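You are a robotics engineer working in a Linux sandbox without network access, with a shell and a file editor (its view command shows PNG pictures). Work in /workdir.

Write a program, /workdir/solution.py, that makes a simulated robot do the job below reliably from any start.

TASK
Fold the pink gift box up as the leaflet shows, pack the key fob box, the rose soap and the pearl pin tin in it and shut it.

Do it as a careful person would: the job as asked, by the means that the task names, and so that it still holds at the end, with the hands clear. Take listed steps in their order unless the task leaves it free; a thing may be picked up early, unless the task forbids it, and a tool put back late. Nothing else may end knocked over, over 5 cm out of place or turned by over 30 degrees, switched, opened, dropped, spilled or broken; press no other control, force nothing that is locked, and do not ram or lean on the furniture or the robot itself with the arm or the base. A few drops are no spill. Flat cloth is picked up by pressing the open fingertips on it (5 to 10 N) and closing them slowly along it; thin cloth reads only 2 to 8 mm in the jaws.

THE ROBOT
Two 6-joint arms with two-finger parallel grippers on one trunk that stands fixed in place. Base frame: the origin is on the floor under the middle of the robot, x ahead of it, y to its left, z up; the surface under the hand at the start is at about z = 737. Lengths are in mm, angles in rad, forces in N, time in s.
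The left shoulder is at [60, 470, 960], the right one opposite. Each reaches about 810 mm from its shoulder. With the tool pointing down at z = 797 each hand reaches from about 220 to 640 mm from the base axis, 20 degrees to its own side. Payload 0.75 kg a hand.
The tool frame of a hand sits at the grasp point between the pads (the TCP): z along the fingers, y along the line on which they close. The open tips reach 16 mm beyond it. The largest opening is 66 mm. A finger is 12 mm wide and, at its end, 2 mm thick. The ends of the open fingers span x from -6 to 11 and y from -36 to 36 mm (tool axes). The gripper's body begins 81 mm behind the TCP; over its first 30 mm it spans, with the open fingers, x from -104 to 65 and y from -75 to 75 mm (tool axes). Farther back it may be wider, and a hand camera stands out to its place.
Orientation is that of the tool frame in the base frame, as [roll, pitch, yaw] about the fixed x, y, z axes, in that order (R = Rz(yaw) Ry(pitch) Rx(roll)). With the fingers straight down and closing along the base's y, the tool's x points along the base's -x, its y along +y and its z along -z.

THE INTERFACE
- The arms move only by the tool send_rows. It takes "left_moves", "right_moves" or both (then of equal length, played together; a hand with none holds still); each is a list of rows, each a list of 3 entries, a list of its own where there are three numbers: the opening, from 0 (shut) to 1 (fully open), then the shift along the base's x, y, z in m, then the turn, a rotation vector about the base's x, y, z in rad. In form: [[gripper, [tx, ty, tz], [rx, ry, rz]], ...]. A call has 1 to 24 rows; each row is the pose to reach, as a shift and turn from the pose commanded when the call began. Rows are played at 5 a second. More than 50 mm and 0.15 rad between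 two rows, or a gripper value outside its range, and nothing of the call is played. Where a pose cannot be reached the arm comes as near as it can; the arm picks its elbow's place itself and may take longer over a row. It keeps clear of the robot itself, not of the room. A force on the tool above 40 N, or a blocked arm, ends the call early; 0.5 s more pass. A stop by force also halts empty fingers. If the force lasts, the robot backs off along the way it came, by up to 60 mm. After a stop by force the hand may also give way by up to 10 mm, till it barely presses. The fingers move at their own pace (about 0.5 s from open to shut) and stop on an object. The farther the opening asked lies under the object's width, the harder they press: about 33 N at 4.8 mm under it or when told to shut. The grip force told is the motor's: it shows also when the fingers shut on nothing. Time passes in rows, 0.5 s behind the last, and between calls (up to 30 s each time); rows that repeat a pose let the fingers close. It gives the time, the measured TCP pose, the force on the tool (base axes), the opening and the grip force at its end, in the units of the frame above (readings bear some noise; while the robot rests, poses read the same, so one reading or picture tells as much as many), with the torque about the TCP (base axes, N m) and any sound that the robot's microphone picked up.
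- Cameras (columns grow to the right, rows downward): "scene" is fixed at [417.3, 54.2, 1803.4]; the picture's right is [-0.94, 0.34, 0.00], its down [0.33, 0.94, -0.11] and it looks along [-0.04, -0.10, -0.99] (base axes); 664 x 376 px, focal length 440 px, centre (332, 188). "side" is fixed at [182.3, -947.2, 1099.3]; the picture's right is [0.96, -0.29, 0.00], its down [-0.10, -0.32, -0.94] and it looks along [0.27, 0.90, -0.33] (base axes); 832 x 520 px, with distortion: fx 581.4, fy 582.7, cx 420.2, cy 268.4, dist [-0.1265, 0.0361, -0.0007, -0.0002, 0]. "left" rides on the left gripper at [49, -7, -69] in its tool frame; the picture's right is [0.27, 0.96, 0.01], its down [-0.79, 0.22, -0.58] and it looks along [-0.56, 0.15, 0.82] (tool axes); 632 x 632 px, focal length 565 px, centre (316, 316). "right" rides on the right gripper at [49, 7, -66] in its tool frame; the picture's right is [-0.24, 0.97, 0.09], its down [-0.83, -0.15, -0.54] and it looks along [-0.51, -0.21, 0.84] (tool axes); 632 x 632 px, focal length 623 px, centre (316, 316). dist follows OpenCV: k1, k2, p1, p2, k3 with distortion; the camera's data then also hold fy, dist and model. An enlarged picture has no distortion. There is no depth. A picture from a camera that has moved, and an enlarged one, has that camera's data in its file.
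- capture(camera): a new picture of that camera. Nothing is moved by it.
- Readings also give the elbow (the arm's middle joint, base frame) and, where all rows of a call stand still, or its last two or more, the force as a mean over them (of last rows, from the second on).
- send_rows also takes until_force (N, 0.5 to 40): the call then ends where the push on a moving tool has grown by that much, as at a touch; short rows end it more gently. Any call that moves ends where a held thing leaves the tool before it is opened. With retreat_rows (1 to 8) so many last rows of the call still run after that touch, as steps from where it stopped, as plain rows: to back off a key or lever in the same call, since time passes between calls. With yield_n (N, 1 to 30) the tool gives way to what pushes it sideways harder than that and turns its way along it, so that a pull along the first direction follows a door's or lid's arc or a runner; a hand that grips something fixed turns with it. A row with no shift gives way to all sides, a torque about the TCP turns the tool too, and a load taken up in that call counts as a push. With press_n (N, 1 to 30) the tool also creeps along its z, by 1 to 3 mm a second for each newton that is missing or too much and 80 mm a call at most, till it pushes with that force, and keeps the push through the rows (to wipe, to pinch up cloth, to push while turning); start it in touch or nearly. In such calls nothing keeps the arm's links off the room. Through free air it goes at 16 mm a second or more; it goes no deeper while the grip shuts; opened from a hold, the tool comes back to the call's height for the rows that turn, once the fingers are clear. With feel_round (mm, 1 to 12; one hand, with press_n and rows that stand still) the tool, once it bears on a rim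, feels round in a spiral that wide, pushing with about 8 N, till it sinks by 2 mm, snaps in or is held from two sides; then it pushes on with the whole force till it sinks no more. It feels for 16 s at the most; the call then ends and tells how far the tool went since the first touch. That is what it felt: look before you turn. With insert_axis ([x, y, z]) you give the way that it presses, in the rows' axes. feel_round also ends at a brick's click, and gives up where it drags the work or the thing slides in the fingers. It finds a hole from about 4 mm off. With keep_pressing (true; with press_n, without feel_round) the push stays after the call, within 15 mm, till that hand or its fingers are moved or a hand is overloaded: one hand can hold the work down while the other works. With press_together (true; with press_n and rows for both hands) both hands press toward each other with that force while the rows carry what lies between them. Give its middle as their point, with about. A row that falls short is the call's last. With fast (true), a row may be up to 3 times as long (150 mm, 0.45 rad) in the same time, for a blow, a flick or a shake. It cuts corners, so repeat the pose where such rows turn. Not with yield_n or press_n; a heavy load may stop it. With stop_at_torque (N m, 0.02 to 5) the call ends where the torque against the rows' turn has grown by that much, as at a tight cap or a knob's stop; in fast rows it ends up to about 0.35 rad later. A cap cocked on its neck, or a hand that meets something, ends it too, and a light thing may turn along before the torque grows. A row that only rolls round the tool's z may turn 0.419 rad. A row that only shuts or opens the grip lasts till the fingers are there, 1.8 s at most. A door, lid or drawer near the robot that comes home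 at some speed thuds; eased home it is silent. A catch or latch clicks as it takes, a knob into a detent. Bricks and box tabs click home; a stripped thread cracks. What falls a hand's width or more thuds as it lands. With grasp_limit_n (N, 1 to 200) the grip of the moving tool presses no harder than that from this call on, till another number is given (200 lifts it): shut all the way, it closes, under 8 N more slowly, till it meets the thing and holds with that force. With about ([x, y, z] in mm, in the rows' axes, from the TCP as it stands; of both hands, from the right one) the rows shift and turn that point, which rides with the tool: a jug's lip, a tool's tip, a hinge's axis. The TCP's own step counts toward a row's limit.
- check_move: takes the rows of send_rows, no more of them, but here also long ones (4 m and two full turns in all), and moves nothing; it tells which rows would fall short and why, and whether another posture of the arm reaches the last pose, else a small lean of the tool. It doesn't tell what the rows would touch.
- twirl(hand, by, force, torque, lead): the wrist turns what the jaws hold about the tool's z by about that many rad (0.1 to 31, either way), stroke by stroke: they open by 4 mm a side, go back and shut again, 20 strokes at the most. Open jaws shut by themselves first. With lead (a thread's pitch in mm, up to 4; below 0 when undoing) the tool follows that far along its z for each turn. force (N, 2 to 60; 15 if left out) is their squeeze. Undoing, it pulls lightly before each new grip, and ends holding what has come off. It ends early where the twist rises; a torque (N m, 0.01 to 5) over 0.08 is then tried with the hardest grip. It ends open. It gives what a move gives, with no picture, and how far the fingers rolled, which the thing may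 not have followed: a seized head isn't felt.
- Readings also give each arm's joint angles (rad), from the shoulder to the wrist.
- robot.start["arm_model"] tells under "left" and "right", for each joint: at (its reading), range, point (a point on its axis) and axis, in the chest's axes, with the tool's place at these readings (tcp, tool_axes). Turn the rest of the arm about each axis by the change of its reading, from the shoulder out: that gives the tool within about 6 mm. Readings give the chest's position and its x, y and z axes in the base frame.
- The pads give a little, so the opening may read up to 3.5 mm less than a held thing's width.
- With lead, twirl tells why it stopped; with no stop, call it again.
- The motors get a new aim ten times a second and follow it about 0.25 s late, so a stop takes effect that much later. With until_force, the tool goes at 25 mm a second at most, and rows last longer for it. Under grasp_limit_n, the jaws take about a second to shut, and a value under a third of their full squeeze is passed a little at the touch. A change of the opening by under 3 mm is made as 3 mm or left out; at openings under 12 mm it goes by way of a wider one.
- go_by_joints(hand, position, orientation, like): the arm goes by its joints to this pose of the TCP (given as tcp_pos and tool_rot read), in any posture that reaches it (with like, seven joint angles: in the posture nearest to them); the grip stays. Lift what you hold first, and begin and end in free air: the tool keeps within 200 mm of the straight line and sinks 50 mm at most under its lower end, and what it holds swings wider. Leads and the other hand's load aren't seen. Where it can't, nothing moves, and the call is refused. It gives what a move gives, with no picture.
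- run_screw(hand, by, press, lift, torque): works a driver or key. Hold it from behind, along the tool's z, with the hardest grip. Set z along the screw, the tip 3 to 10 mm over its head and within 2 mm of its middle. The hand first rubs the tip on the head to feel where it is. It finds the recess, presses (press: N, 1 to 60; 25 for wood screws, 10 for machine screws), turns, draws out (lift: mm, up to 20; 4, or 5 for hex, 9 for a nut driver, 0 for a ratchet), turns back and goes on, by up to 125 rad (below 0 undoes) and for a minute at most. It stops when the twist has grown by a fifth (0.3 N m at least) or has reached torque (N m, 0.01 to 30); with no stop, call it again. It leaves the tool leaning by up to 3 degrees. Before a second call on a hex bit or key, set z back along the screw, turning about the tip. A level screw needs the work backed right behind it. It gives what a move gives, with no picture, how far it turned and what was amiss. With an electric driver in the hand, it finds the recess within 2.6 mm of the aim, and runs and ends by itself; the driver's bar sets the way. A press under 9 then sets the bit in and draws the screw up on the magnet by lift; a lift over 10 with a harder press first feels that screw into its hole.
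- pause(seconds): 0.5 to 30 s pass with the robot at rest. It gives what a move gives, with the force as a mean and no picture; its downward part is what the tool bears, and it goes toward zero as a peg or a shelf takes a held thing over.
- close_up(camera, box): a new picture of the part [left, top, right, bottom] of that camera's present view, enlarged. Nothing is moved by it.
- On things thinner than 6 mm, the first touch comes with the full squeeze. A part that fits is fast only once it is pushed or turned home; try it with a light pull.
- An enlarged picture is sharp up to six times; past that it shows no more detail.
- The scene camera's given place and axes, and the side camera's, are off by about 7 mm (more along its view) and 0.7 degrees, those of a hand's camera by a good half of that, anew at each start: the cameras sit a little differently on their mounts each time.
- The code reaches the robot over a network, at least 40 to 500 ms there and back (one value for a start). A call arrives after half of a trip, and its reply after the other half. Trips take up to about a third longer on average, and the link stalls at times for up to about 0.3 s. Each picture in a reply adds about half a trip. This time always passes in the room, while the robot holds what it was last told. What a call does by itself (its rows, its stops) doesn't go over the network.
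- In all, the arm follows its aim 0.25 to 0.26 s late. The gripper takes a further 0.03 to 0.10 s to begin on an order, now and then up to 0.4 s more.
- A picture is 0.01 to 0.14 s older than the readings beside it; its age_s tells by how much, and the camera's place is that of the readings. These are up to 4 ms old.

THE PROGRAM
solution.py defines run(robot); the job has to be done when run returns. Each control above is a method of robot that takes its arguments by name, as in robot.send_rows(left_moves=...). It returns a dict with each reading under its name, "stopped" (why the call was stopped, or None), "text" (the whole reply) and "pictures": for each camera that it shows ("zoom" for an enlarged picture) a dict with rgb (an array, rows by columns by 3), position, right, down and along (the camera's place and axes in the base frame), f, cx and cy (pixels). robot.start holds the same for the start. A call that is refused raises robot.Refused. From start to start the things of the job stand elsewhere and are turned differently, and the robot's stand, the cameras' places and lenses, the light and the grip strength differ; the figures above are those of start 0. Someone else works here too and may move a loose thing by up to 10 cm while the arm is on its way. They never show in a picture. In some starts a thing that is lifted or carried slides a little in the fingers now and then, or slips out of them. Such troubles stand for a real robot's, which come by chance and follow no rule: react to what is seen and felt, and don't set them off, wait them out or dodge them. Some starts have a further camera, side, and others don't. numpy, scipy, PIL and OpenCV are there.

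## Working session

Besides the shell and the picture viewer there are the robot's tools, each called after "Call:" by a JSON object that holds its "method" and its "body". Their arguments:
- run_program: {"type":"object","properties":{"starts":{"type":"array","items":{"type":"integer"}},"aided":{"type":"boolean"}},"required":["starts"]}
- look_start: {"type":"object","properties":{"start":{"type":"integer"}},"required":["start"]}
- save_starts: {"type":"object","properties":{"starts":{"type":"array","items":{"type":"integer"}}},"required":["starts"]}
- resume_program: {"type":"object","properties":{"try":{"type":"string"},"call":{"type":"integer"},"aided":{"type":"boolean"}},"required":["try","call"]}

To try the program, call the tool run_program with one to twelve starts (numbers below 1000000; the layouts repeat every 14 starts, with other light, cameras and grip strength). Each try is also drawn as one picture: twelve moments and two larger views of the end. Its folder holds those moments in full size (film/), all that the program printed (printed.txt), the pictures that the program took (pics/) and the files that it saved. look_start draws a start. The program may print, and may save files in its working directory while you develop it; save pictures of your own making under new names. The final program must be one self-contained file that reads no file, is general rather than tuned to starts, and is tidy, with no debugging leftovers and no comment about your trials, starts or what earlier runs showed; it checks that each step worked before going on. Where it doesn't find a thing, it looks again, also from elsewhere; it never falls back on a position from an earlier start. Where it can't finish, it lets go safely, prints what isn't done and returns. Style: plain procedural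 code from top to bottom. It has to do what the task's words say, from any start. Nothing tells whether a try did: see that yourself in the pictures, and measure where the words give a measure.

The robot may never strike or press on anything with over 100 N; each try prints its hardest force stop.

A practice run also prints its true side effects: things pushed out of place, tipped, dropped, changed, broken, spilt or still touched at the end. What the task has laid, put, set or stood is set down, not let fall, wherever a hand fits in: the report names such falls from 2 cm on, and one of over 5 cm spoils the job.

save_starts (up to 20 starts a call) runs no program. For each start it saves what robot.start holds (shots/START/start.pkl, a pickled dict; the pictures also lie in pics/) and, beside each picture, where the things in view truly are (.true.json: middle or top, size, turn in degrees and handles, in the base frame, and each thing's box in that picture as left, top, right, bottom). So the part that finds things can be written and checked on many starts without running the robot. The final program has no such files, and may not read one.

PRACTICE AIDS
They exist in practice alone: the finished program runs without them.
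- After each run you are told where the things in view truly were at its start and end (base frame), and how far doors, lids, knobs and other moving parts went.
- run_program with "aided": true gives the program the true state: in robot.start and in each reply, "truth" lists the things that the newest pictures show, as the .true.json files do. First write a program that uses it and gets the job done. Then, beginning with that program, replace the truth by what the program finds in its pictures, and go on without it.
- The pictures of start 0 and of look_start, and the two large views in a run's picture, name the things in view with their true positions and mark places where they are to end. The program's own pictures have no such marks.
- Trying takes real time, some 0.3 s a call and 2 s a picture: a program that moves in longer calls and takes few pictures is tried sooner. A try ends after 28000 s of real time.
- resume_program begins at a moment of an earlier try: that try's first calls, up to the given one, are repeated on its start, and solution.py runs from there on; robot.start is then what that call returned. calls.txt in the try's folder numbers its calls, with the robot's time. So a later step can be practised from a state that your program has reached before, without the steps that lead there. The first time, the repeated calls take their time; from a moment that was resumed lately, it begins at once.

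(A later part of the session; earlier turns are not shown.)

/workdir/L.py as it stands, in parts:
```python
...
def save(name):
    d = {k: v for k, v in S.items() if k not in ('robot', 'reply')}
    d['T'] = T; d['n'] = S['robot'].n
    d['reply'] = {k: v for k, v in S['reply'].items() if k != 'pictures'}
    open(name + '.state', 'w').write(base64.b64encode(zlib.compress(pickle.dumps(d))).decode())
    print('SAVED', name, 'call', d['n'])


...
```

```bash
cd /workdir; ls runs/094_start49/pics | head -80; head -120 runs/094_start49/calls.txt | cut -c1-150
```

```text
000_left.json
000_left.png
000_right.json
000_right.png
000_scene.json
000_scene.png
000_side.json
000_side.png
004_scene.json
004_scene.png
005_zoom.json
005_zoom.png
009_left.json
009_left.png
012_left.json
012_left.png
014_left.json
014_left.png
017_left.json
017_left.png
019_left.json
019_left.png
022_left.json
022_left.png
028_right.json
028_right.png
032_right.json
032_right.png
035_right.json
035_right.png
039_right.json
039_right.png
041_zoom.json
041_zoom.png
043_scene.json
043_scene.png
044_zoom.json
044_zoom.png
045_scene.json
045_scene.png
046_zoom.json
046_zoom.png
047_scene.json
047_scene.png
048_zoom.json
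048_zoom.png
049_zoom.json
049_zoom.png
050_scene.json
050_scene.png
053_right.json
053_right.png
056_right.json
056_right.png
069_zoom.json
069_zoom.png
070_scene.json
070_scene.png
071_scene.json
071_scene.png
084_zoom.json
084_zoom.png
085_scene.json
085_scene.png
086_scene.json
086_scene.png
099_zoom.json
099_zoom.png
100_scene.json
100_scene.png
101_scene.json
101_scene.png
113_zoom.json
113_zoom.png
114_scene.json
114_scene.png
115_scene.json
115_scene.png
127_zoom.json
127_zoom.png
1 4.7 s send_rows
2 5.9 s send_rows
3 6.2 s capture
4 6.8 s close_up
5 11.8 s send_rows
6 13.3 s send_rows
7 13.7 s capture
8 18.4 s send_rows
9 18.8 s capture
10 22.5 s send_rows
11 22.9 s capture
12 27.1 s send_rows
13 27.4 s capture
14 30.9 s send_rows
15 31.2 s capture
16 35.4 s send_rows
17 35.6 s capture
18 40.6 s send_rows
19 45.0 s send_rows
20 49.1 s send_rows
21 49.4 s capture
22 54.4 s send_rows
23 56.4 s send_rows
24 56.7 s capture
25 61.6 s send_rows
26 61.9 s capture
27 66.9 s send_rows
28 67.9 s send_rows
29 68.1 s capture
30 71.7 s send_rows
31 72.6 s close_up
32 73.5 s capture
33 74.2 s close_up
34 74.7 s capture
35 75.2 s close_up
36 75.7 s capture
37 76.3 s close_up
38 76.7 s close_up
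39 77.6 s capture
40 83.3 s send_rows
41 83.6 s capture
42 85.6 s send_rows
43 87.0 s send_rows
44 87.3 s capture
45 89.3 s send_rows
46 92.3 s send_rows
47 94.8 s send_rows
48 96.4 s send_rows
49 98.6 s send_rows
50 100.6 s send_rows
51 102.8 s send_rows
52 107.6 s send_rows
53 108.0 s close_up
54 108.4 s capture
55 109.2 s capture
56 114.9 s send_rows
57 119.9 s send_rows
58 121.7 s send_rows
59 123.3 s send_rows
60 127.5 s send_rows
61 129.2 s send_rows
62 131.6 s send_rows
63 136.4 s send_rows
64 141.0 s send_rows
65 141.3 s close_up
66 141.8 s capture
67 142.6 s capture
68 148.3 s send_rows
69 153.1 s send_rows
70 155.0 s send_rows
71 156.6 s send_rows
72 161.0 s send_rows
73 162.6 s send_rows
74 165.0 s send_rows
75 169.8 s send_rows
76 174.4 s send_rows
77 174.7 s close_up
78 175.1 s capture
79 175.9 s capture
80 181.6 s send_rows
81 186.4 s send_rows
82 188.2 s send_rows
83 189.8 s send_rows
84 194.2 s send_rows
85 195.8 s send_rows
86 198.2 s send_rows
87 203.0 s send_rows
88 207.6 s send_rows
89 207.9 s close_up
90 208.4 s capture
91 209.2 s capture
92 214.9 s send_rows
93 219.8 s send_rows
94 221.6 s send_rows
95 223.2 s send_rows
96 227.4 s send_rows
97 229.1 s send_rows
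98 231.8 s send_rows
99 236.6 s send_rows
100 241.2 s send_rows
101 241.5 s close_up
102 242.0 s capture
103 242.8 s capture
104 248.6 s send_rows
105 253.6 s send_rows
106 255.4 s send_rows
107 257.0 s send_rows
108 261.5 s send_rows
109 263.1 s send_rows
110 265.5 s send_rows
111 270.3 s send_rows
112 275.0 s send_rows
113 275.2 s close_up
114 275.7 s capture
115 276.6 s capture
116 282.2 s send_rows
117 287.0 s send_rows
118 288.8 s send_rows
119 290.4 s send_rows
120 294.6 s send_rows
```

View /workdir/runs/094_start49/film.png

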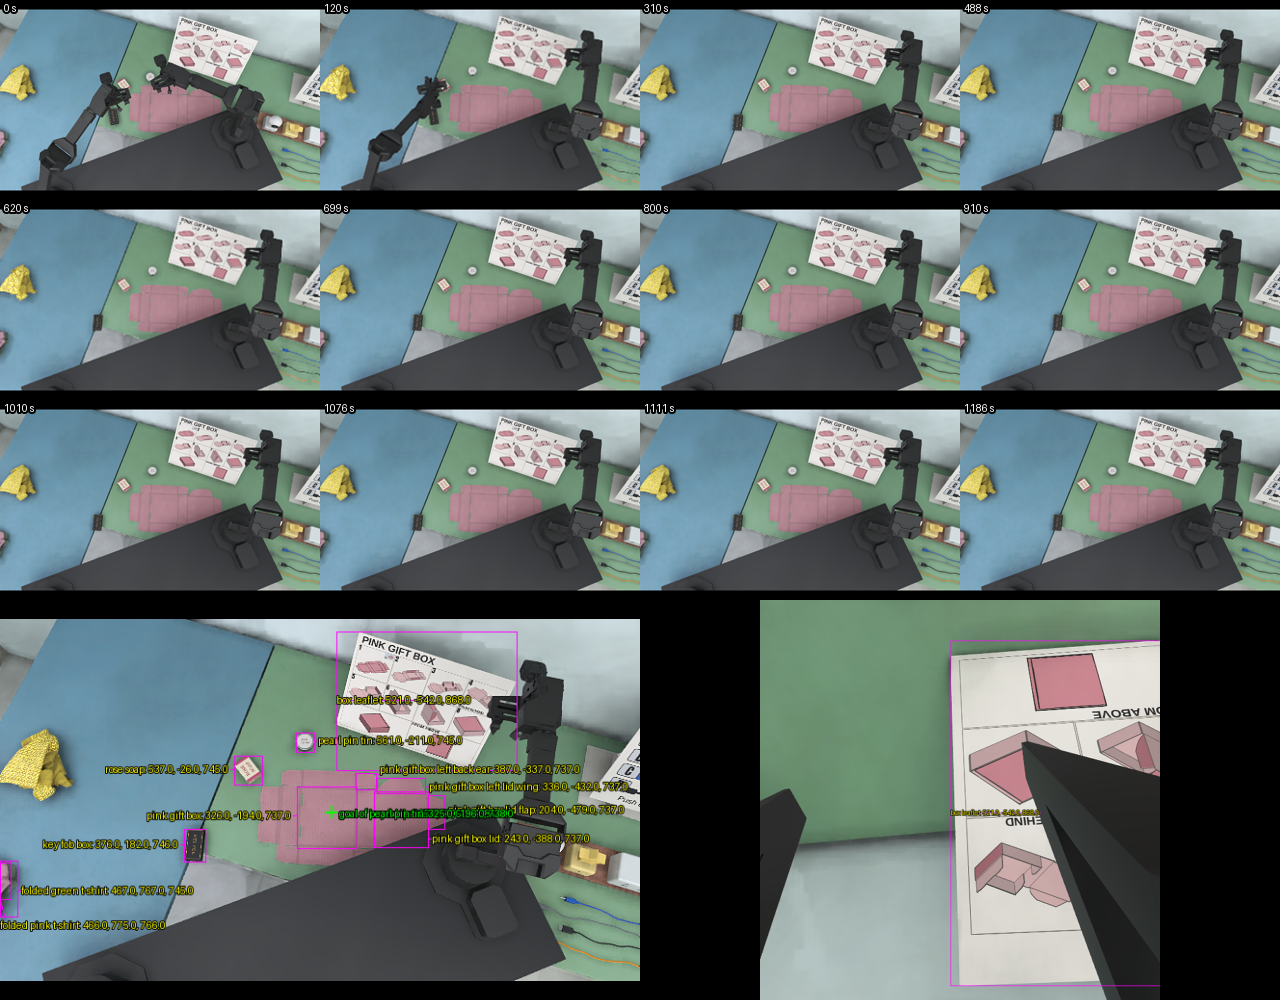

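```bash
cd /workdir; ls runs/094_start49/film; cat src/b_arm.py; cat src/a_head.py
```

```text
00_0s.png
01_120s.png
02_310s.png
03_488s.png
04_620s.png
05_699s.png
06_800s.png
07_910s.png
08_1010s.png
09_1076s.png
10_1111s.png
11_1186s.png
# ---------------------------------------------------------------- the arms

MIRROR = {'left': -1.0, 'right': 1.0}
SHOULDER = {'left': np.array([60.0, 470.0, 960.0]), 'right': np.array([60.0, -470.0, 960.0])}
UPPER, BEND, FORE, WRIST = 305.85, 0.1960, 300.0, 199.8
FLANGE = np.array([[0.0, 0.0, 1.0], [0.0, 1.0, 0.0], [-1.0, 0.0, 0.0]])
TIP = np.array([3.0, 0.0, 15.0])  # middle of the fingers' ends, in tool axes
OPENING = 66.0
# How far friction lets each joint trail its command, and how far it sags per N m.
SLACK = np.radians([0.13, 0.72, 0.38, 0.14, 0.18, 0.15])
SAG = np.radians([0.0, 0.125, 0.14, 0.6, 0.28, 2.0])
STIFFNESS = np.array([100.0, 265.0, 227.0, 78.0, 37.0, 10.4])  # N m per rad
# Points on the outside of a hand, from its fingertips in the tool's axes: fingers, rail, cameras, wrist.
HULL = np.array([(x, side * (28 + 0.4 * d), -d) for d in range(6, 96, 6) for x in (5 + 0.18 * d, -5 - 0.42 * d) for side in (1, -1)] +
                [(x, y, -d) for x in (-35, 25) for y in range(-75, 76, 25) for d in (95, 125)] +
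                [(x, y, -d) for x, d in ((62, 85), (62, 105), (-65, 110), (-95, 110), (-120, 125), (-120, 155)) for y in (-25, 0, 25)] +
                [(x, y, -d) for x in (-40, 30) for y in (-35, 35) for d in (160, 200, 240)])


def fk(h, q):
    """TCP and tool axes for six joint angles."""
    R = rot(MIRROR[h] * q[0] * Z)
    p = SHOULDER[h] + R @ rot((q[1] + BEND) * Y)[:, 2] * UPPER
    R = R @ rot((q[1] + q[2] - np.pi / 2) * Y)
    p = p + R[:, 0] * FORE
    R = R @ rot(MIRROR[h] * q[3] * X) @ rot(q[4] * Y) @ rot(MIRROR[h] * q[5] * X)
    return p + R[:, 0] * WRIST, R @ FLANGE


def ik(h, p, R):
    """Joint angles, elbow up, for a pose of the TCP."""
    m = MIRROR[h]
    w = p - WRIST * R[:, 2] - SHOULDER[h]
    d = np.clip(np.linalg.norm(w), 50, UPPER + FORE - 0.01)
    yaw = np.arctan2(w[1], w[0])
    lean = np.arctan2(np.hypot(w[0], w[1]), w[2]) - np.arccos((UPPER**2 + d**2 - FORE**2) / (2 * UPPER * d)) - BEND
    elbow = np.pi - np.arccos((UPPER**2 + FORE**2 - d**2) / (2 * UPPER * FORE)) + BEND
    M = (rot(yaw * Z) @ rot((lean + elbow - np.pi / 2) * Y)).T @ R @ FLANGE.T
    return np.array([m * yaw, lean, elbow, m * np.arctan2(M[1, 0], -M[2, 0]),
                     np.arccos(np.clip(M[0, 0], -1, 1)), m * np.arctan2(M[0, 1], M[0, 2])])


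def sag(h, q):
    """How far the arm's weight turns each joint past its command."""
    def energy(q):
        p, R = fk(h, q)
        return 9.81e-3 * (1.35 * p[2] - 193.4 * R[2, 2] - 9 * R[2, 0] + 260 * np.cos(q[1] + BEND))
    here = energy(q)
    return SAG * np.array([0.0] + [(here - energy(q + 1e-4 * e)) / 1e-4 for e in np.eye(6)[1:]])


def read_pose(h, reply=None):
    reply = reply or S['reply']
    return np.array(reply[h + '_tcp_pos'], float), Rotation.from_euler('xyz', reply[h + '_tool_rot']).as_matrix()


def tip_pose(h, q):
    """True place of the fingertips, and the tool's axes, at these joint readings."""
    p, R = fk(h, q + S['offset'][h])
    return p + R @ TIP, R


def tip_joints(h, tip, R, force=None):
    """Joint readings for a fingertip pose; with a force, the aim that makes the tips press so there."""
    q = ik(h, tip - R @ TIP, R) - S['offset'][h]
    if force is None or not np.any(force):
        return q
    here = tip_pose(h, q)[0]
    levers = np.array([tip_pose(h, q + 1e-4 * e)[0] - here for e in np.eye(6)]) * 10
    return q + levers @ force / STIFFNESS


def tip_now(h):
    return tip_pose(h, ik(h, *read_pose(h)))[0]


def aim(h):
    """The fingertip pose that the hand was last sent to."""
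    return S['goal'][h][:2]


def take_over(h):
    """Make the hand's present pose the one that further moves begin from."""
    q = ik(h, *read_pose(h))
    S['aim'][h] = S['rest'][h] = q
    S['drag'][h], S['bias'][h], S['free bias'][h] = np.zeros((3, 6))
    S['command'][h] = fk(h, q - 0.5 * sag(h, q))
    S['goal'][h] = tip_pose(h, q) + (np.zeros(3),)


def begin(robot):
    S.clear()
    S.update(robot=robot, reply=robot.start, aim={}, rest={}, goal={}, drag={}, bias={}, command={}, mount={}, fingers={},
             offset={h: np.zeros(6) for h in HANDS}, grip={h: 1.0 for h in HANDS})
    S.update({'free bias': {}}, scene=np.zeros(6), whole=view_of(robot.start, 'scene'), table={}, gifts={},
             clicks=0, carrier=None, angle=dict.fromkeys(PANELS, 0.0))
    for h in HANDS:
        take_over(h)


def commands(h, path):
    """Poses to command so that the soft joints follow the path of (joints, grip, whether it bears down)."""
    out = []
    for q, grip, load in path:
        S['drag'][h] = np.clip(S['drag'][h] + (q - S['aim'][h]) / 6e-4, -1, 1)
        if load:
            S['drag'][h][1] = 1
        S['aim'][h], S['grip'][h] = q, grip
        out.append(fk(h, q - sag(h, q) + SLACK * S['drag'][h] - S['bias'][h]) + (grip,))
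    return out


def split_long_rows(poses, longest=48):
    """Put rows in between wherever a step is longer than the robot takes."""
    last = dict(S['command'])
    out = {h: [] for h in poses}
    for row in zip(*poses.values()):
        steps = [(p - last[h][0], rvec(R @ last[h][1].T)) for h, (p, R, _) in zip(poses, row)]
        n = 1 + int(max(max(np.linalg.norm(d) / longest, np.linalg.norm(w) / 0.145) for d, w in steps))
        for h, (p, R, grip), (d, w) in zip(poses, row, steps):
            out[h] += [(last[h][0] + d * k / n, rot(w * k / n) @ last[h][1], grip) for k in range(1, n + 1)]
            last[h] = p, R
    return out


def send(poses, **options):
    """One call of rows to these poses."""
    for h, part in poses.items():
        p0, R0 = S['command'][h]
        options[h + '_moves'] = [[float(g), ((p - p0) / 1000).tolist(), rvec(R @ R0.T).tolist()] for p, R, g in part]
        S['command'][h] = part[-1][:2]
    S['reply'] = S['robot'].send_rows(**options)
    S['clicks'] += S['reply']['text'].count('click')


def learn_miss(h):
    """Correct further commands by the hand's present miss. A joint that has not stirred takes up its slack first."""
    q, drag = ik(h, *read_pose(h)), S['drag'][h]
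    miss = 0.8 * (q - S['aim'][h])
    S['drag'][h] = np.where(np.abs(q - S['rest'][h]) < 8e-4, np.clip(drag - miss / SLACK, -1, 1), drag)
    S['bias'][h], S['rest'][h] = S['bias'][h] + miss + SLACK * (S['drag'][h] - drag), q


def drive(paths, exact, rest=1, **options):
    """Play paths of the hands. The miss of the hands named in exact is learnt at the end.

    After a stop, a hand that only held on takes up its hold again; a stop of a moving hand is an error."""
    n = max(len(path) for path in paths.values()) + rest
    poses = split_long_rows({h: commands(h, (path + path[-1:] * n)[:n]) for h, path in paths.items()})
    stops = 0
    while any(poses.values()):
        send({h: poses[h][:20] for h in poses}, **options)
        done, stopped = 20, S['reply']['stopped'] or ''
        short = [float(mm) + 50 * float(rad) for mm, rad in re.findall(r'short by ([\d.]+) mm and ([\d.]+)', S['reply']['text'])]
        if stopped:
            done, stops = int(re.search(r'row (\d+)', stopped + 'row 20')[1]), stops + 1
            idle = {h: [S['command'][h] + (S['grip'][h],)] for h in HANDS if h not in poses}
            S['command'] = {h: read_pose(h) for h in HANDS}
            if idle:
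                send(split_long_rows(idle, 8))
        if stops > 2 or max(short, default=0) > 6 or 'left the tool' not in stopped and any(h + ' hand' in stopped for h in poses):
            for h in poses:
                take_over(h)
            raise RuntimeError(stopped or 'a pose is out of reach')
        poses = split_long_rows({h: poses[h][done:] for h in poses})
    for h in exact:
        learn_miss(h)


def to(tip=None, axes=None, grip=None, force=(0, 0, 0)):
    """A way point; what is left out stays as it is, but for the force."""
    return tip, axes, grip, np.array(force, float)


def line(h, points, speed):
    """Path of (joints, grip) along straight lines through way points, or through places of the tips."""
    (p0, R0, f0), grip = S['goal'][h], S['grip'][h]
    path = []
    for point in points:
        p, R, g, f = point if isinstance(point, tuple) else to(point)
        p, R, grip = p0 if p is None else p, R0 if R is None else R, grip if g is None else g
        w = rvec(R @ R0.T)
        n = 1 + int(max(np.linalg.norm(p - p0) * 5 / speed, np.linalg.norm(w) / 0.13, np.linalg.norm(f - f0) / 6))
        for t in np.arange(1, n + 1) / n:
            path.append((tip_joints(h, p0 + (p - p0) * t, rot(w * t) @ R0, f0 + (f - f0) * t), grip, f[2] < 0))
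        p0, R0, f0 = S['goal'][h] = p, R, f
    return path


def move(h, *points, speed=160):
    """Move a hand through the air."""
    drive({h: line(h, points, speed)}, [h], rest=2)
    S['free bias'][h] = S['bias'][h]


def insist(h, *points, speed=50):
    """Move a hand against a resistance: what it falls short by is added to its next move."""
    drive({h: line(h, points, speed)}, [h], rest=2)


def push(h, *points, speed=50, **options):
    """Move a hand that is, or comes, in touch with something."""
    drive({h: line(h, points, speed)}, [], **options)


def effort(h):
    """The force at the fingertips that the learnt miss stands for."""
    q = S['aim'][h]
    levers = np.array([tip_pose(h, q + 1e-4 * e)[0] - tip_pose(h, q)[0] for e in np.eye(6)]) * 10
    return np.linalg.lstsq(levers, -S['bias'][h] * STIFFNESS, rcond=None)[0]


def relax(h):
    """Forget the miss that a hand has learnt while it pushed on something."""
    S['bias'][h] = S['free bias'][h]


def swing(goals, grip=None):
    """Take hands by their joints to poses (tip, axes) in the free air."""
    paths = {}
    for h, (tip, R) in goals.items():
        q0, q1 = S['aim'][h], tip_joints(h, tip, R)
        n = 2 + int(max(np.linalg.norm(tip - aim(h)[0]) / 38, np.abs(q1 - q0).max() / 0.12))
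        paths[h] = [(q0 + (q1 - q0) * k / n, S['grip'][h] if grip is None else grip, False) for k in range(1, n + 1)]
        S['goal'][h] = tip, R, np.zeros(3)
    drive(paths, list(goals), rest=3)
    S['free bias'].update({h: S['bias'][h] for h in goals})


def heading(h, p):
    """Level direction from a shoulder to a point."""
    return unit((p - SHOULDER[h]) * [1, 1, 0])


def park(*hands):
    """Take hands up and aside, out of the scene camera's view of the work."""
    places = {h: SHOULDER[h] + [230, -150 * MIRROR[h], 90] for h in hands}
    swing({h: (p, frame(-Z, -heading(h, p))) for h, p in places.items()})


def strain(h, tip, R):
    """0 for a pose that the arm takes with ease, over 1 for one that it should not be sent to."""
    joints = tip_joints(h, tip, R)
    q, (p, axes) = np.degrees(joints), fk(h, joints)
    x, _, z = (p + (TIP + HULL) @ axes.T).T
    to_base = np.hypot(np.maximum(0, x - 180), np.maximum(0, np.abs(z - 811) - 22)).min()
    return max(0, (22 - to_base) / 9, (75 - q[2]) / 40, (q[2] - 150) / 18, (q[1] - 48) / 19, (40 - q[4]) / 24, (q[4] - 105) / 16,
               (abs(q[3]) - 90) / 50, (abs(q[5]) - 145) / 24)


def easiest(h, poses, tilts=range(-25, 26, 5), liked=0):
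    """The turn of the tool, by half a roll or about its closing line, with which these poses are the easiest."""
    choices = []
    for roll in (0, 180):
        for tilt in tilts:
            change = turn(Y, tilt) @ turn(Z, roll)
            rolls = [tip_joints(h, p, R @ change)[5] for p, R in poses]
            worst = max(strain(h, p, R @ change) for p, R in poses) + 5 * (np.abs(np.diff(rolls + rolls[-1:])).max() > np.pi)
            choices.append((2 * worst**2 + abs(tilt - liked) / 60 + np.abs(rolls).mean() / 10, change))
    return min(choices, key=lambda c: c[0])[1]


def together(speed=50, exact=(), **points):
    """Move both hands at once, each through its own way points, so that they end together."""
    paths = {h: line(h, points[h], speed) for h in points}
    n = max(len(path) for path in paths.values())
    drive({h: [path[k * len(path) // n] for k in range(n)] for h, path in paths.items()}, exact, rest=1 + bool(exact))

"""Fold the pink mailer box, pack the three gifts and shut it."""
import re

import cv2
import numpy as np
from scipy.optimize import least_squares
from scipy.spatial.transform import Rotation

HANDS = ('left', 'right')
OTHER = {'left': 'right', 'right': 'left'}
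X, Y, Z = np.eye(3)
TABLE = 737.0  # rough height of the table; the calibration finds the true one

# What the program knows at the moment: readings, commands, calibration, box.
S = {}


def require(good, trouble):
    if not good:
        raise RuntimeError(trouble)


# ---------------------------------------------------------------- geometry

def unit(v):
    return np.asarray(v, float) / np.linalg.norm(v)


def rot(v):
    return cv2.Rodrigues(np.asarray(v, float))[0]


def rvec(R):
    return Rotation.from_matrix(R).as_rotvec()


def turn(axis, degrees):
    return rot(np.radians(degrees) * np.asarray(axis, float))


def cross(a, b):
    return np.array([a[1] * b[2] - a[2] * b[1], a[2] * b[0] - a[0] * b[2], a[0] * b[1] - a[1] * b[0]])


def frame(z, x):
    """Tool axes with the fingers along z and the tool's x as near to x as can be."""
    z = unit(z)
    x = unit(x - z * (z @ x))
    return np.column_stack([x, cross(z, x), z])
```

```bash
cd /workdir; cat src/i_shut.py src/j_run.py; cat runs/094_start51/printed.txt; cat runs/094_start53/printed.txt runs/094_start54/printed.txt; cat exp/m1.py; cat mk.sh
```

```text
# ---------------------------------------------------------------- shutting

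def leaning(degrees):
    """Axes of fingers that close along the box and lean toward the lid's side by so much."""
    return frame(-way(0, *polar(1, 90 - degrees)), way(1, 0))


def on_lid(back, lid, s):
    return [81.7, 1.5] + polar(52.9, back) + polar(s, back + lid) + polar(2.5, back + lid - 90)


def on_flap(gape, flap, r):
    return [81.7, 54.4] + polar(152.6, 180 - gape) + polar(r, 180 - gape + flap) + polar(2.5, 90 - gape + flap)


def behind_lid(back, lid, s, lean=42, gap=60):
    """Pose and grip of a hand whose upper finger lies on the lid's outside, s from its crease."""
    return at(0, *on_lid(back, lid, s) + polar(gap / 2, -lean)), leaning(lean), gap / OPENING


def swing_lid(h):
    """Push the lid up by its free end, then near its crease, so that the back wall stands before the lid bends.

    A lid that is creased already is pushed right at the crease. Gives the way points that bring the lid further down."""
    back, lid = S['angle']['back'], S['angle']['lid']
    rise = max(0, 90 - back - lid)
    if lid < 25:
        marks = [(back, lid, 135, 42, 60), (back + 0.6 * rise, lid + 0.4 * rise, 120, 42, 60),
                 (82, lid + 12, 33, 42, 60), (89, 45, 42, 42, 60), (90, 64, 45, 35, 54)]
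    else:
        marks = [(42, 45, 6, 50, 0), (88, 45, 2, 50, 0), (90, 52, 30, 42, 42), (90, 64, 45, 35, 54)]
    poses = [behind_lid(*row) for row in [marks[0], *steps(*marks, size=12), (90, 69, 45, 33, 53), (90, 78, 45, 26, 50)]]
    change = easiest(h, [p[:2] for p in poses[::2]])
    path = [to(p, R @ change, grip) for p, R, grip in poses]
    start = path[0][0] + way(0, 55, -12)
    hover(h, start, *path[0][1:3], height=80)
    move(h, start, path[0][0] + way(0, 8, -12 * (lid < 25)))
    push(h, *path[1:-2], speed=90)
    for _ in range(2):
        require(np.linalg.norm(tip_now(h) - aim(h)[0]) < 22, 'the lid does not swing over the tray')
        together(40, HANDS, left=[to()], right=[to()])
    tr('over', h, OTHER[h])  # DEV
    S['angle'].update(back=90, lid=64)
    return path[-3:]


def tuck_flap(front, rear, lowering, deeper):
    """Fold the flap in past the front wall, and go down with it as the other hand lowers the lid.

    Tells whether the flap and the wings are then inside."""
    insist(rear, lowering[0])
    move(front, *[at(0, *on_flap(26, 56, 35)) + z * Z for z in (28, 14)])
    tr('above', rear, front)  # DEV
    push(front, *[at(0, *on_flap(*row)) for row in steps((28, 56, 35), (26, 61, 35), (25, 82, 32))], speed=40)
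    for angle in (95, 108, 114, 114):
        together(40, HANDS, **{front: [at(0, *on_flap(24.5, angle, 29))], rear: [to()]})
    tr('folded', rear, front)  # DEV
    for row, (tip, R, grip, _) in zip(((19, 110, 29), (13.5, 103, 29)), lowering[1:]):
        together(25, **{front: [at(0, *on_flap(*row))], rear: [to(tip - deeper * Z, R, grip)]})
        tr('tucked', rear, front)  # DEV
        if tip_now(front)[2] > aim(front)[0][2] + 9:
            break
    insist(rear, to())
    push(rear, to())
    relax(front)
    move(front, at(0, -92, 72), at(0, -150, 130), speed=100)
    tr('released', rear, front)  # DEV
    S['angle'].update(back=88, lid=79, flap=80)
    look('flap', *WINGS)
    return not under(70, 'flap') + under(50, *WINGS)


def gape():
    """How many degrees the lid stands open, as a hand's camera sees it from the box's side."""
    h, target = roles()[0], at(0, 0, 40)
    place, axes = S['mount'][h]
    sight, toward = axes @ unit([0, -0.15, 1]), unit(way(-near_side(), 0.25, -1.1))
    R = frame(toward, way(near_side(), -0.6)) @ frame(sight, X).T
    hover(h, target - 340 * toward + R @ (TIP - place), R, 1, height=0)
    qs(h, *aim(h))  # DEV
    S['angle'].update(back=88, lid=90, flap=90)
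    off_card = fit_box(hand_view(h), LID)
    tr('gape %.3f %s' % (off_card, np.round([S['angle'][k] for k in LID])))  # DEV
    park(h)
    require(off_card < 0.05, 'the box does not look as it should')
    return 180 - S['angle']['back'] - S['angle']['lid']


def press_lid(h):
    """Press the lid's front down till it is flush with the walls."""
    for z in (75, 62, 57, 56, 56):
        insist(h, at(0, -52, z))
    tr('pressed', h, OTHER[h])  # DEV
    relax(h)
    move(h, at(0, -60, 130))


def shut_lid():
    """One hand swings the lid over the tray, the other folds its flap in behind the front wall."""
    front, rear = roles()
    if S['angle']['lid'] < 25:
        look(*LID)
    else:
        S['angle'].update(back=55, lid=48, flap=56)
        look('back')
    stop = at(0, -85, 32)
    change = easiest(front, [(stop, leaning(-45)), (at(0, -85, 120), leaning(-28)), (at(0, -55, 56), leaning(-10))])
    hover(front, at(0, -130, 32), leaning(-45) @ change, 0, height=60)
    move(front, at(0, -125, 34), at(0, -100, 32), stop)
    lowering, pose = swing_lid(rear), S['pose']
    relax(front)
    move(front, at(0, -135, 45), to(at(0, -150, 130), leaning(-28) @ change))
    for give, deeper in ((3, 2), (6, 6), (3, 8)):  # how far the box is taken to give way, and how much lower the lid is pushed
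        S['pose'] = pose + np.r_[way(0, give), 0]
        if tuck_flap(front, rear, lowering, deeper):
            break
    else:
        raise RuntimeError('the flap or a wing stays outside')
    move(front, to(at(0, -50, 130), leaning(-15) @ change))
    press_lid(front)
    relax(rear)
    move(rear, aim(rear)[0] + way(0, 30, 70))
    park(rear)
    for _ in range(3):
        if gape() < 4:
            return
        require(S['angle']['back'] + S['angle']['lid'] > 162, 'the lid has sprung open')
        hover(front, at(0, -52, 130), leaning(-15) @ change, 0, height=0)
        press_lid(front)
    raise RuntimeError('the lid stays ajar')




# ---------------------------------------------------------------- the job

def survey():
    """Find the flat box, calibrate on it while it lies still, and find the gifts."""
    park(*HANDS)
    S.update(scene=np.zeros(6), offset={h: np.zeros(6) for h in HANDS}, mount={}, gifts={})
    pose, view = find_blank(TABLE)
    S['pose'], S['table']['scene'] = pose, table_colour(view['rgb'])
    calibrate(pose, view)
    x, f, n = S.pop('debug'); print(n, np.abs(f).max()); mark_truth()  # DEV
    pose = S['pose']
    look()
    require(np.linalg.norm(S['pose'] - pose) < 6, 'the box has been moved')
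    for name in (SOAP, TIN, FOB):
        find_gift(name)


def withdraw():
    """Set down or let go of whatever the hands hold, and take them out of the way."""
    lower, upper = sorted(HANDS, key=lambda h: tip_now(h)[2])
    for h in (upper, upper, lower, lower, upper):
        try:
            take_over(h)
            tip, R = aim(h)
            if S['carrier'] == h:
                S['carrier'] = None
                push(h, np.r_[tip[:2], S['pose'][2] + 8], speed=30)
                tip = aim(h)[0]
            if tip[2] < TABLE + 280:
                push(h, to(grip=1), to(), to(), to(), tip - 45 * R[:, 2], grasp_limit_n=200)
                move(h, np.r_[aim(h)[0][:2] - 25 * heading(h, tip)[:2], max(tip[2] + 50, TABLE + 110)])
            park(h)
        except (RuntimeError, S['robot'].Refused) as trouble:
            print('Withdrawing the %s hand: %s' % (h, trouble))


def attempt(label, job, *arguments):
    """Do one step of the job, beginning again from a fresh look where it fails. Tells whether it is done."""
    for _ in range(4):
        try:
            job(*arguments)
            return True
        except (RuntimeError, ValueError, cv2.error, S['robot'].Refused) as trouble:
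            failure(trouble)  # DEV
            print('Could not %s: %s' % (label, trouble))
            withdraw()
    return False


STEPS = [('find the box and the gifts', survey), ('bring the box within reach', slide_blank),
         ('lift the sides', lift_sides), ('square the sides', square_sides), ('fold the ears in', fold_ears),
         ('lock the front wall', lock_front), ('crease the back wall, the wings and the flap', crease_lid),
         *[('pack the ' + name, pack, name) for name in GIFTS], ('shut the lid', shut_lid)]


def run(robot):
    begin(robot)
    for number, step in enumerate(STEPS):
        if not attempt(*step):
            print('Not done: ' + '; '.join(step[0] for step in STEPS[number:]))
            return
    print('The box is folded, packed and shut.')
Could not shut the lid: stopped in row 3 (right hand): the force on the tool passed its limit at 40 N (the readings are from after the stop); the commanded pose is now the measured one
Could not shut the lid: the box does not look as it should
Could not shut the lid: the box does not look as it should
Could not shut the lid: the box does not look as it should
Not done: shut the lid
Could not shut the lid: the lid does not swing over the tray
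The box is folded, packed and shut.
Could not lift the sides: a pose is out of reach
Withdrawing the right hand: a pose is out of reach
Could not lift the sides: stopped in row 4 (right hand): the force on the tool passed its limit at 60 N (the readings are from after the stop); the commanded pose is now the measured one
The box is folded, packed and shut.


def run(robot):
    if 'STATE' in globals(): restore(robot)
    else: dev_begin(robot); S['done'] = []
    for name, step in zip('cal slid lifted sides ears front lid fob soap tin shut'.split(), STEPS):
        if name not in S['done']:
            try:
                if not attempt(*step): break
            except Exception:
                import traceback; print(traceback.format_exc()); break
            S['done'].append(name); save(name)
            if name == globals().get('LAST'): break
    print('END', S['done'][-1:], 'fails', S.get('fails', 0), {k: round(v) for k, v in SPENT.items()}, round(time.process_time())); print(' ' * 3000, '.')
#!/bin/bash
# usage: mk.sh exp/file.py [state file]
cat src/[a-y]_*.py src/z_dev.py > L.py
cp L.py solution.py
if [ -n "$2" ]; then echo "STATE = '$(cat $2)'" >> solution.py; fi
cat $1 >> solution.py
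python3 -m py_compile solution.py
python3 final.py
```

```bash
cd /workdir; cat src/z_dev.py; cat lastpics.py; cat log.sh res.sh; tail -60 runs/094_start51/calls.txt | tr '\n' ';'; ls runs/094_start51/pics | grep png | tail -12
```

```text
# ---------------------------------------------------------------- DEV helpers
import time, pickle, base64, zlib, re
np.set_printoptions(suppress=True, precision=1, linewidth=170)
T = {}
SPENT = {}
SHORT = {'left side': 'Ls', 'right side': 'Rs', 'left front ear': 'Lfe', 'right front ear': 'Rfe', 'left back ear': 'Lbe', 'right back ear': 'Rbe',
         'front wall': 'fw', 'wall top': 'top', 'inner wall': 'in', 'back wall': 'bw', 'lid': 'lid', 'left lid wing': 'Lw', 'right lid wing': 'Rw', 'lid flap': 'flap'}


class Spy:
    def __init__(self, robot, n=0):
        self.r = robot; self.n = n; self.start = robot.start; self.Refused = robot.Refused; self.eat(robot.start)
    def eat(self, r):
        if r.get('truth') is not None:
            T['fresh'] = set()
            for x in r['truth']:
                k = x['name'].replace('pink gift box ', ''); T[k] = x; T['fresh'].add(k)
        for l in r.get('text', '').split('\n'):
            if l and not re.match(r'(time|left_|right_|chest|left joints|right joints|stops so far)', l) and 'pictures' in r and not r['pictures']: print('   [%d] %s' % (self.n, l[:200]))
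    def __getattr__(self, k):
        def f(**kw):
            self.n += 1
            t = time.time(); r = getattr(self.r, k)(**kw); self.eat(r); SPENT[k] = SPENT.get(k, 0) + time.time() - t
            return r
        return f


def true_pose():
    b = T['pink gift box']
    t0, e0 = S['t0'], S['e0']
    sp = turn(Z, e0[3] - t0[3])
    return np.r_[(e0[:3] + sp @ (np.array(b['centre']) - t0[:3]))[:2], e0[2], b['yaw'] + e0[3] - t0[3]]


def local(p):
    return (p - S['pose'][:3]) @ turn(Z, S['pose'][3])


def tr(tag='', *hands):
    s = ''
    if 'pink gift box' in T:
        told = T.setdefault('told', {})
        news = [k for k in SHORT if k in T and abs(T[k]['now'] - told.get(k, 0)) >= 2]
        s = ' '.join('%s=%.0f' % (SHORT[k], T[k]['now']) for k in news); told.update({k: T[k]['now'] for k in news})
        if 't0' in S:
            p = true_pose(); s += ' box%s %.0f t%s' % (local(p[:3])[:2].round(0), (p[3] - S['pose'][3] + 180) % 360 - 180, T['pink gift box']['tilt'])
    for h in hands:
        s += ' | %s %s e%s F%s' % (h[0], local(tip_now(h)), local(tip_now(h)) - local(aim(h)[0]), (np.array(S['reply'][h + '_contact_force']) @ turn(Z, S['pose'][3])).round(0))
    print('[%d]' % S['robot'].n, tag, s)


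def save(name):
    d = {k: v for k, v in S.items() if k not in ('robot', 'reply')}
    d['T'] = T; d['n'] = S['robot'].n
    d['reply'] = {k: v for k, v in S['reply'].items() if k != 'pictures'}
    open(name + '.state', 'w').write(base64.b64encode(zlib.compress(pickle.dumps(d))).decode())
    print('SAVED', name, 'call', d['n'])


def restore(robot):
    d = pickle.loads(zlib.decompress(base64.b64decode(STATE)))
    T.update(d.pop('T')); S.update(d); S['robot'] = Spy(robot, d['n'])
    S.setdefault('rest', dict(S['aim']))
    S.setdefault('carrier', None)
    S.setdefault('free bias', dict(S['bias']))
    S.setdefault('goal', {h: tip_pose(h, S['aim'][h]) + (np.zeros(3),) for h in HANDS})


def dev_begin(robot):
    robot = Spy(robot)
    begin(robot)
    w = view_of(robot.start, 'scene'); w['rgb'] = np.zeros(w['rgb'].shape, np.uint8); S['whole'] = w
    if 'side' in robot.start['pictures']:
        w = view_of(robot.start, 'side'); w['rgb'] = None; w['hidden'] = None; S['sidecam'] = w
    return robot


def mark_truth():
    if 'pink gift box' in T:
        b = T['pink gift box']
        S['t0'], S['e0'] = np.r_[b['centre'], b['yaw']], S['pose'].copy()
        print('pose', S['pose'], 'true', S['t0'], b['foot_top_z'])


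def side(p=None, r=130):
    p = at(0, 0, 40) if p is None else p
    v = S['sidecam']; uv = project(v, p); w = r * v['f'] / np.linalg.norm(p - v['place'])
    S['robot'].close_up(camera='side', box=[int(max(0, uv[0] - w * 1.6)), int(max(0, uv[1] - w)), int(min(832, uv[0] + w * 1.6)), int(min(520, uv[1] + w))])


def top(p=None, r=130):
    p = at(0, 0, 40) if p is None else p
    scene_view([p + r * d for d in (X, -X, Y, -Y)])


def load(path):
    d = pickle.loads(zlib.decompress(base64.b64decode(open(path).read())))
    T.update(d.pop('T')); S.update(d)


def qs(h, p, R):
    print('   q', h, np.degrees(tip_joints(h, p, R)).round(0), 'strain %.2f' % strain(h, p, R))


def G(h):
    return ' %.1f/%.0f' % (S['reply'][h + '_gripper_width'], S['reply'][h + '_grasp_force'])


def prologue(robot):
    robot = dev_begin(robot)
    S['scene'] = np.zeros(6)
    park(*HANDS)
    S['pose'], view = find_blank(737)
    calibrate(S['pose'], view)
    x, f, n = S.pop('debug'); print(n, np.abs(f).max())
    mark_truth(); save('cal')



def peek(h, p, r=20):
    v = hand_view(h); uv = project(v, p); w = max(52, r * v['f'] / np.linalg.norm(p - v['place']))
    uv = np.clip(uv, w, 631 - w)
    S['robot'].close_up(camera=h, box=[int(uv[0] - w), int(uv[1] - w), int(uv[0] + w), int(uv[1] + w)])



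def gift_note(g, before=None):
    if g is None:
        print('   gift none'); return
    s = '   %s score %.2f at %s fit %s' % (g['name'], g['score'], g['place'][:2].round(), g['fit'][1:3].round())
    if before is not None: s += ' moved %s %.0f' % ((g['place'] - before['place'])[:2], (g['yaw'] - before['yaw'] + 90) % 180 - 90)
    print(s)


KEYS = {'right side': ('side', 1), 'left side': ('side', -1), 'right front ear': ('ear', 1, -1), 'left front ear': ('ear', -1, -1), 'right back ear': ('ear', 1, 1), 'left back ear': ('ear', -1, 1), 'front wall': 'front', 'wall top': 'top', 'inner wall': 'inner', 'back wall': 'back', 'lid': 'lid', 'lid flap': 'flap', 'right lid wing': ('wing', 1), 'left lid wing': ('wing', -1)}
plain_look = look


def look(*panels):
    before = S['pose']
    try:
        plain_look(*panels)
    finally:
        s = '[%d] LOOK %s moved %s' % (S['robot'].n, np.delete(S['pose'], 2).round(), np.delete(S['pose'] - before, 2).round())
        if 't0' in S:
            e = S['pose'] - true_pose(); e[3] = (e[3] + 180) % 360 - 180; s += ' err %s' % np.delete(e, 2).round()
        for k, v in KEYS.items():
            if v in panels: s += ' %s %.0f' % (SHORT[k], S['angle'][v]) + ('(%s%.0f)' % ('' if k in T['fresh'] else '~', T[k]['now']) if k in T else '')
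        print(re.sub(r'\.(?=[ \]])', '', s))


def failure(e):
    import traceback
    tr('FAILED', *HANDS); print([(f.name, f.lineno) for f in traceback.extract_tb(e.__traceback__)][1:]); S['fails'] = S.get('fails', 0) + 1
    if 'pose' in S:
        top(r=250)
        if 'sidecam' in S: side(r=200)
import sys,glob,cv2,numpy as np
rows=[]
for r in sys.argv[1:]:
    r,_,sel=r.partition(':')
    fs=sorted(glob.glob('runs/%s/pics/*.png'%r))
    fs=[f for f in fs if int(f.split('/')[-1].split('_')[0]) in map(int,sel.split(','))] if sel else fs[-2:]+sorted(glob.glob('runs/%s/film/*'%r))[-1:]
    print(fs)
    ims=[cv2.imread(f) for f in fs]
    rows.append(np.hstack([cv2.resize(i,None,fx=330/i.shape[0],fy=330/i.shape[0],interpolation=cv2.INTER_AREA) for i in ims]))
w=max(r.shape[1] for r in rows)
cv2.imwrite('v/a.png',np.vstack([np.pad(r,((0,0),(0,w-r.shape[1]),(0,0))) for r in rows]))
#!/bin/bash
# log.sh RUN_startS [from-pattern] [cols]
sed -n "/${2:-.}/,\$p" runs/$1/printed.txt | grep -v '^-----\|stops so far' | sed -E 's/ +/ /g; s/\[ /[/g; s/\.([] ])/\1/g; s/-0([] ])/0\1/g; s/ box\[0 0\] 0 t0//; s/ t0//' | cut -c1-${3:-200}
#!/bin/bash
# res.sh RUN : failures and ends
for d in runs/$1_*; do echo "== $d"; ./log.sh $(basename $d) . 150 | grep "Could not\|^END\|gape\|Not done\|The box is\|Withdrawing\|Error"; done
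472 940.6 s send_rows;473 942.4 s send_rows;474 945.8 s send_rows;475 947.8 s send_rows;476 952.5 s send_rows;477 953.9 s send_rows;478 955.0 s send_rows;479 956.2 s send_rows;480 958.2 s send_rows;481 959.4 s send_rows;482 961.1 s send_rows;483 963.1 s send_rows;484 964.3 s send_rows;485 965.5 s send_rows;486 966.7 s send_rows;487 967.9 s send_rows;488 969.2 s send_rows;489 970.6 s send_rows;490 971.8 s send_rows;491 972.8 s send_rows;492 975.2 s send_rows;493 975.2 s close_up;494 977.7 s send_rows;495 979.9 s send_rows;496 981.3 s send_rows;497 982.5 s send_rows;498 983.4 s send_rows;499 986.0 s send_rows;500 987.2 s send_rows;501 991.8 s send_rows;502 993.4 s send_rows;503 996.0 s send_rows;504 997.1 s send_rows;505 1001.5 s send_rows;506 1003.1 s send_rows;507 1004.7 s send_rows;508 1004.7 s close_up;509 1005.4 s close_up;510 1005.7 s close_up;511 1007.8 s send_rows;512 1009.4 s send_rows;513 1011.0 s send_rows;514 1012.5 s send_rows;515 1014.1 s send_rows;516 1014.2 s close_up;517 1014.8 s close_up;518 1015.1 s close_up;519 1017.3 s send_rows;520 1018.8 s send_rows;521 1020.4 s send_rows;522 1022.0 s send_rows;523 1023.6 s send_rows;524 1023.6 s close_up;525 1024.2 s close_up;526 1024.5 s close_up;527 1026.7 s send_rows;528 1028.2 s send_rows;529 1029.8 s send_rows;530 1031.4 s send_rows;531 1033.0 s send_rows;522_zoom.png
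523_zoom.png
545_zoom.png
561_zoom.png
562_zoom.png
563_zoom.png
569_zoom.png
570_zoom.png
571_zoom.png
577_zoom.png
578_zoom.png
579_zoom.png
```

```bash
cd /workdir; python3 -c "
from PIL import Image
a=Image.open('runs/094_start49/film/01_120s.png'); print(a.size)
a=a.crop((150,100,350,260)).resize((800,640),Image.LANCZOS)
b=Image.open('runs/094_start49/pics/084_zoom.png'); print(b.size)
W=Image.new('RGB',(1400,640)); W.paste(a,(0,0)); W.paste(b.resize((600,int(600*b.size[1]/b.size[0]))),(800,0)); W.save('v/a.png')
"
```

```text
(640, 400)
(664, 376)
```

View /workdir/v/a.png

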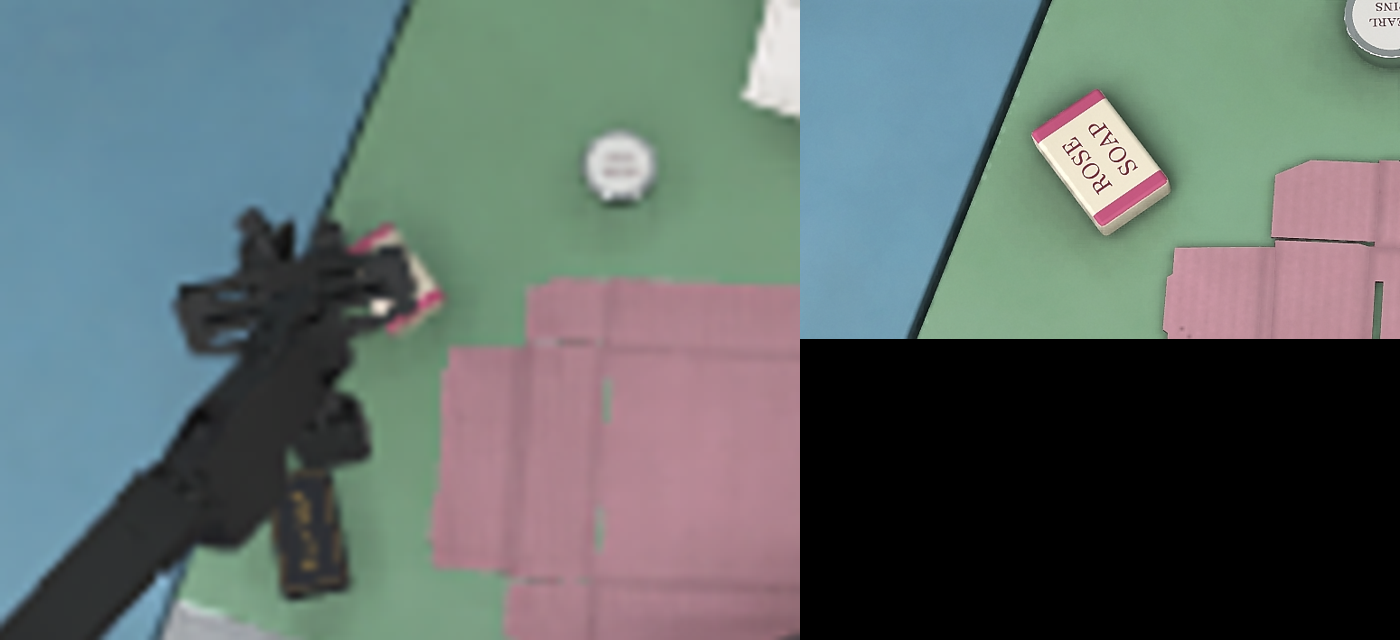

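```bash
cd /workdir; python3 lastpics.py 094_start51:523,545,561; ls runs/094_start51/film; ./mk.sh exp/m1.py
```

```text
['runs/094_start51/pics/523_zoom.png', 'runs/094_start51/pics/545_zoom.png', 'runs/094_start51/pics/561_zoom.png']
00_0s.png
01_38s.png
02_72s.png
03_103s.png
04_167s.png
05_237s.png
06_372s.png
07_515s.png
08_640s.png
09_750s.png
10_930s.png
11_1033s.png
```

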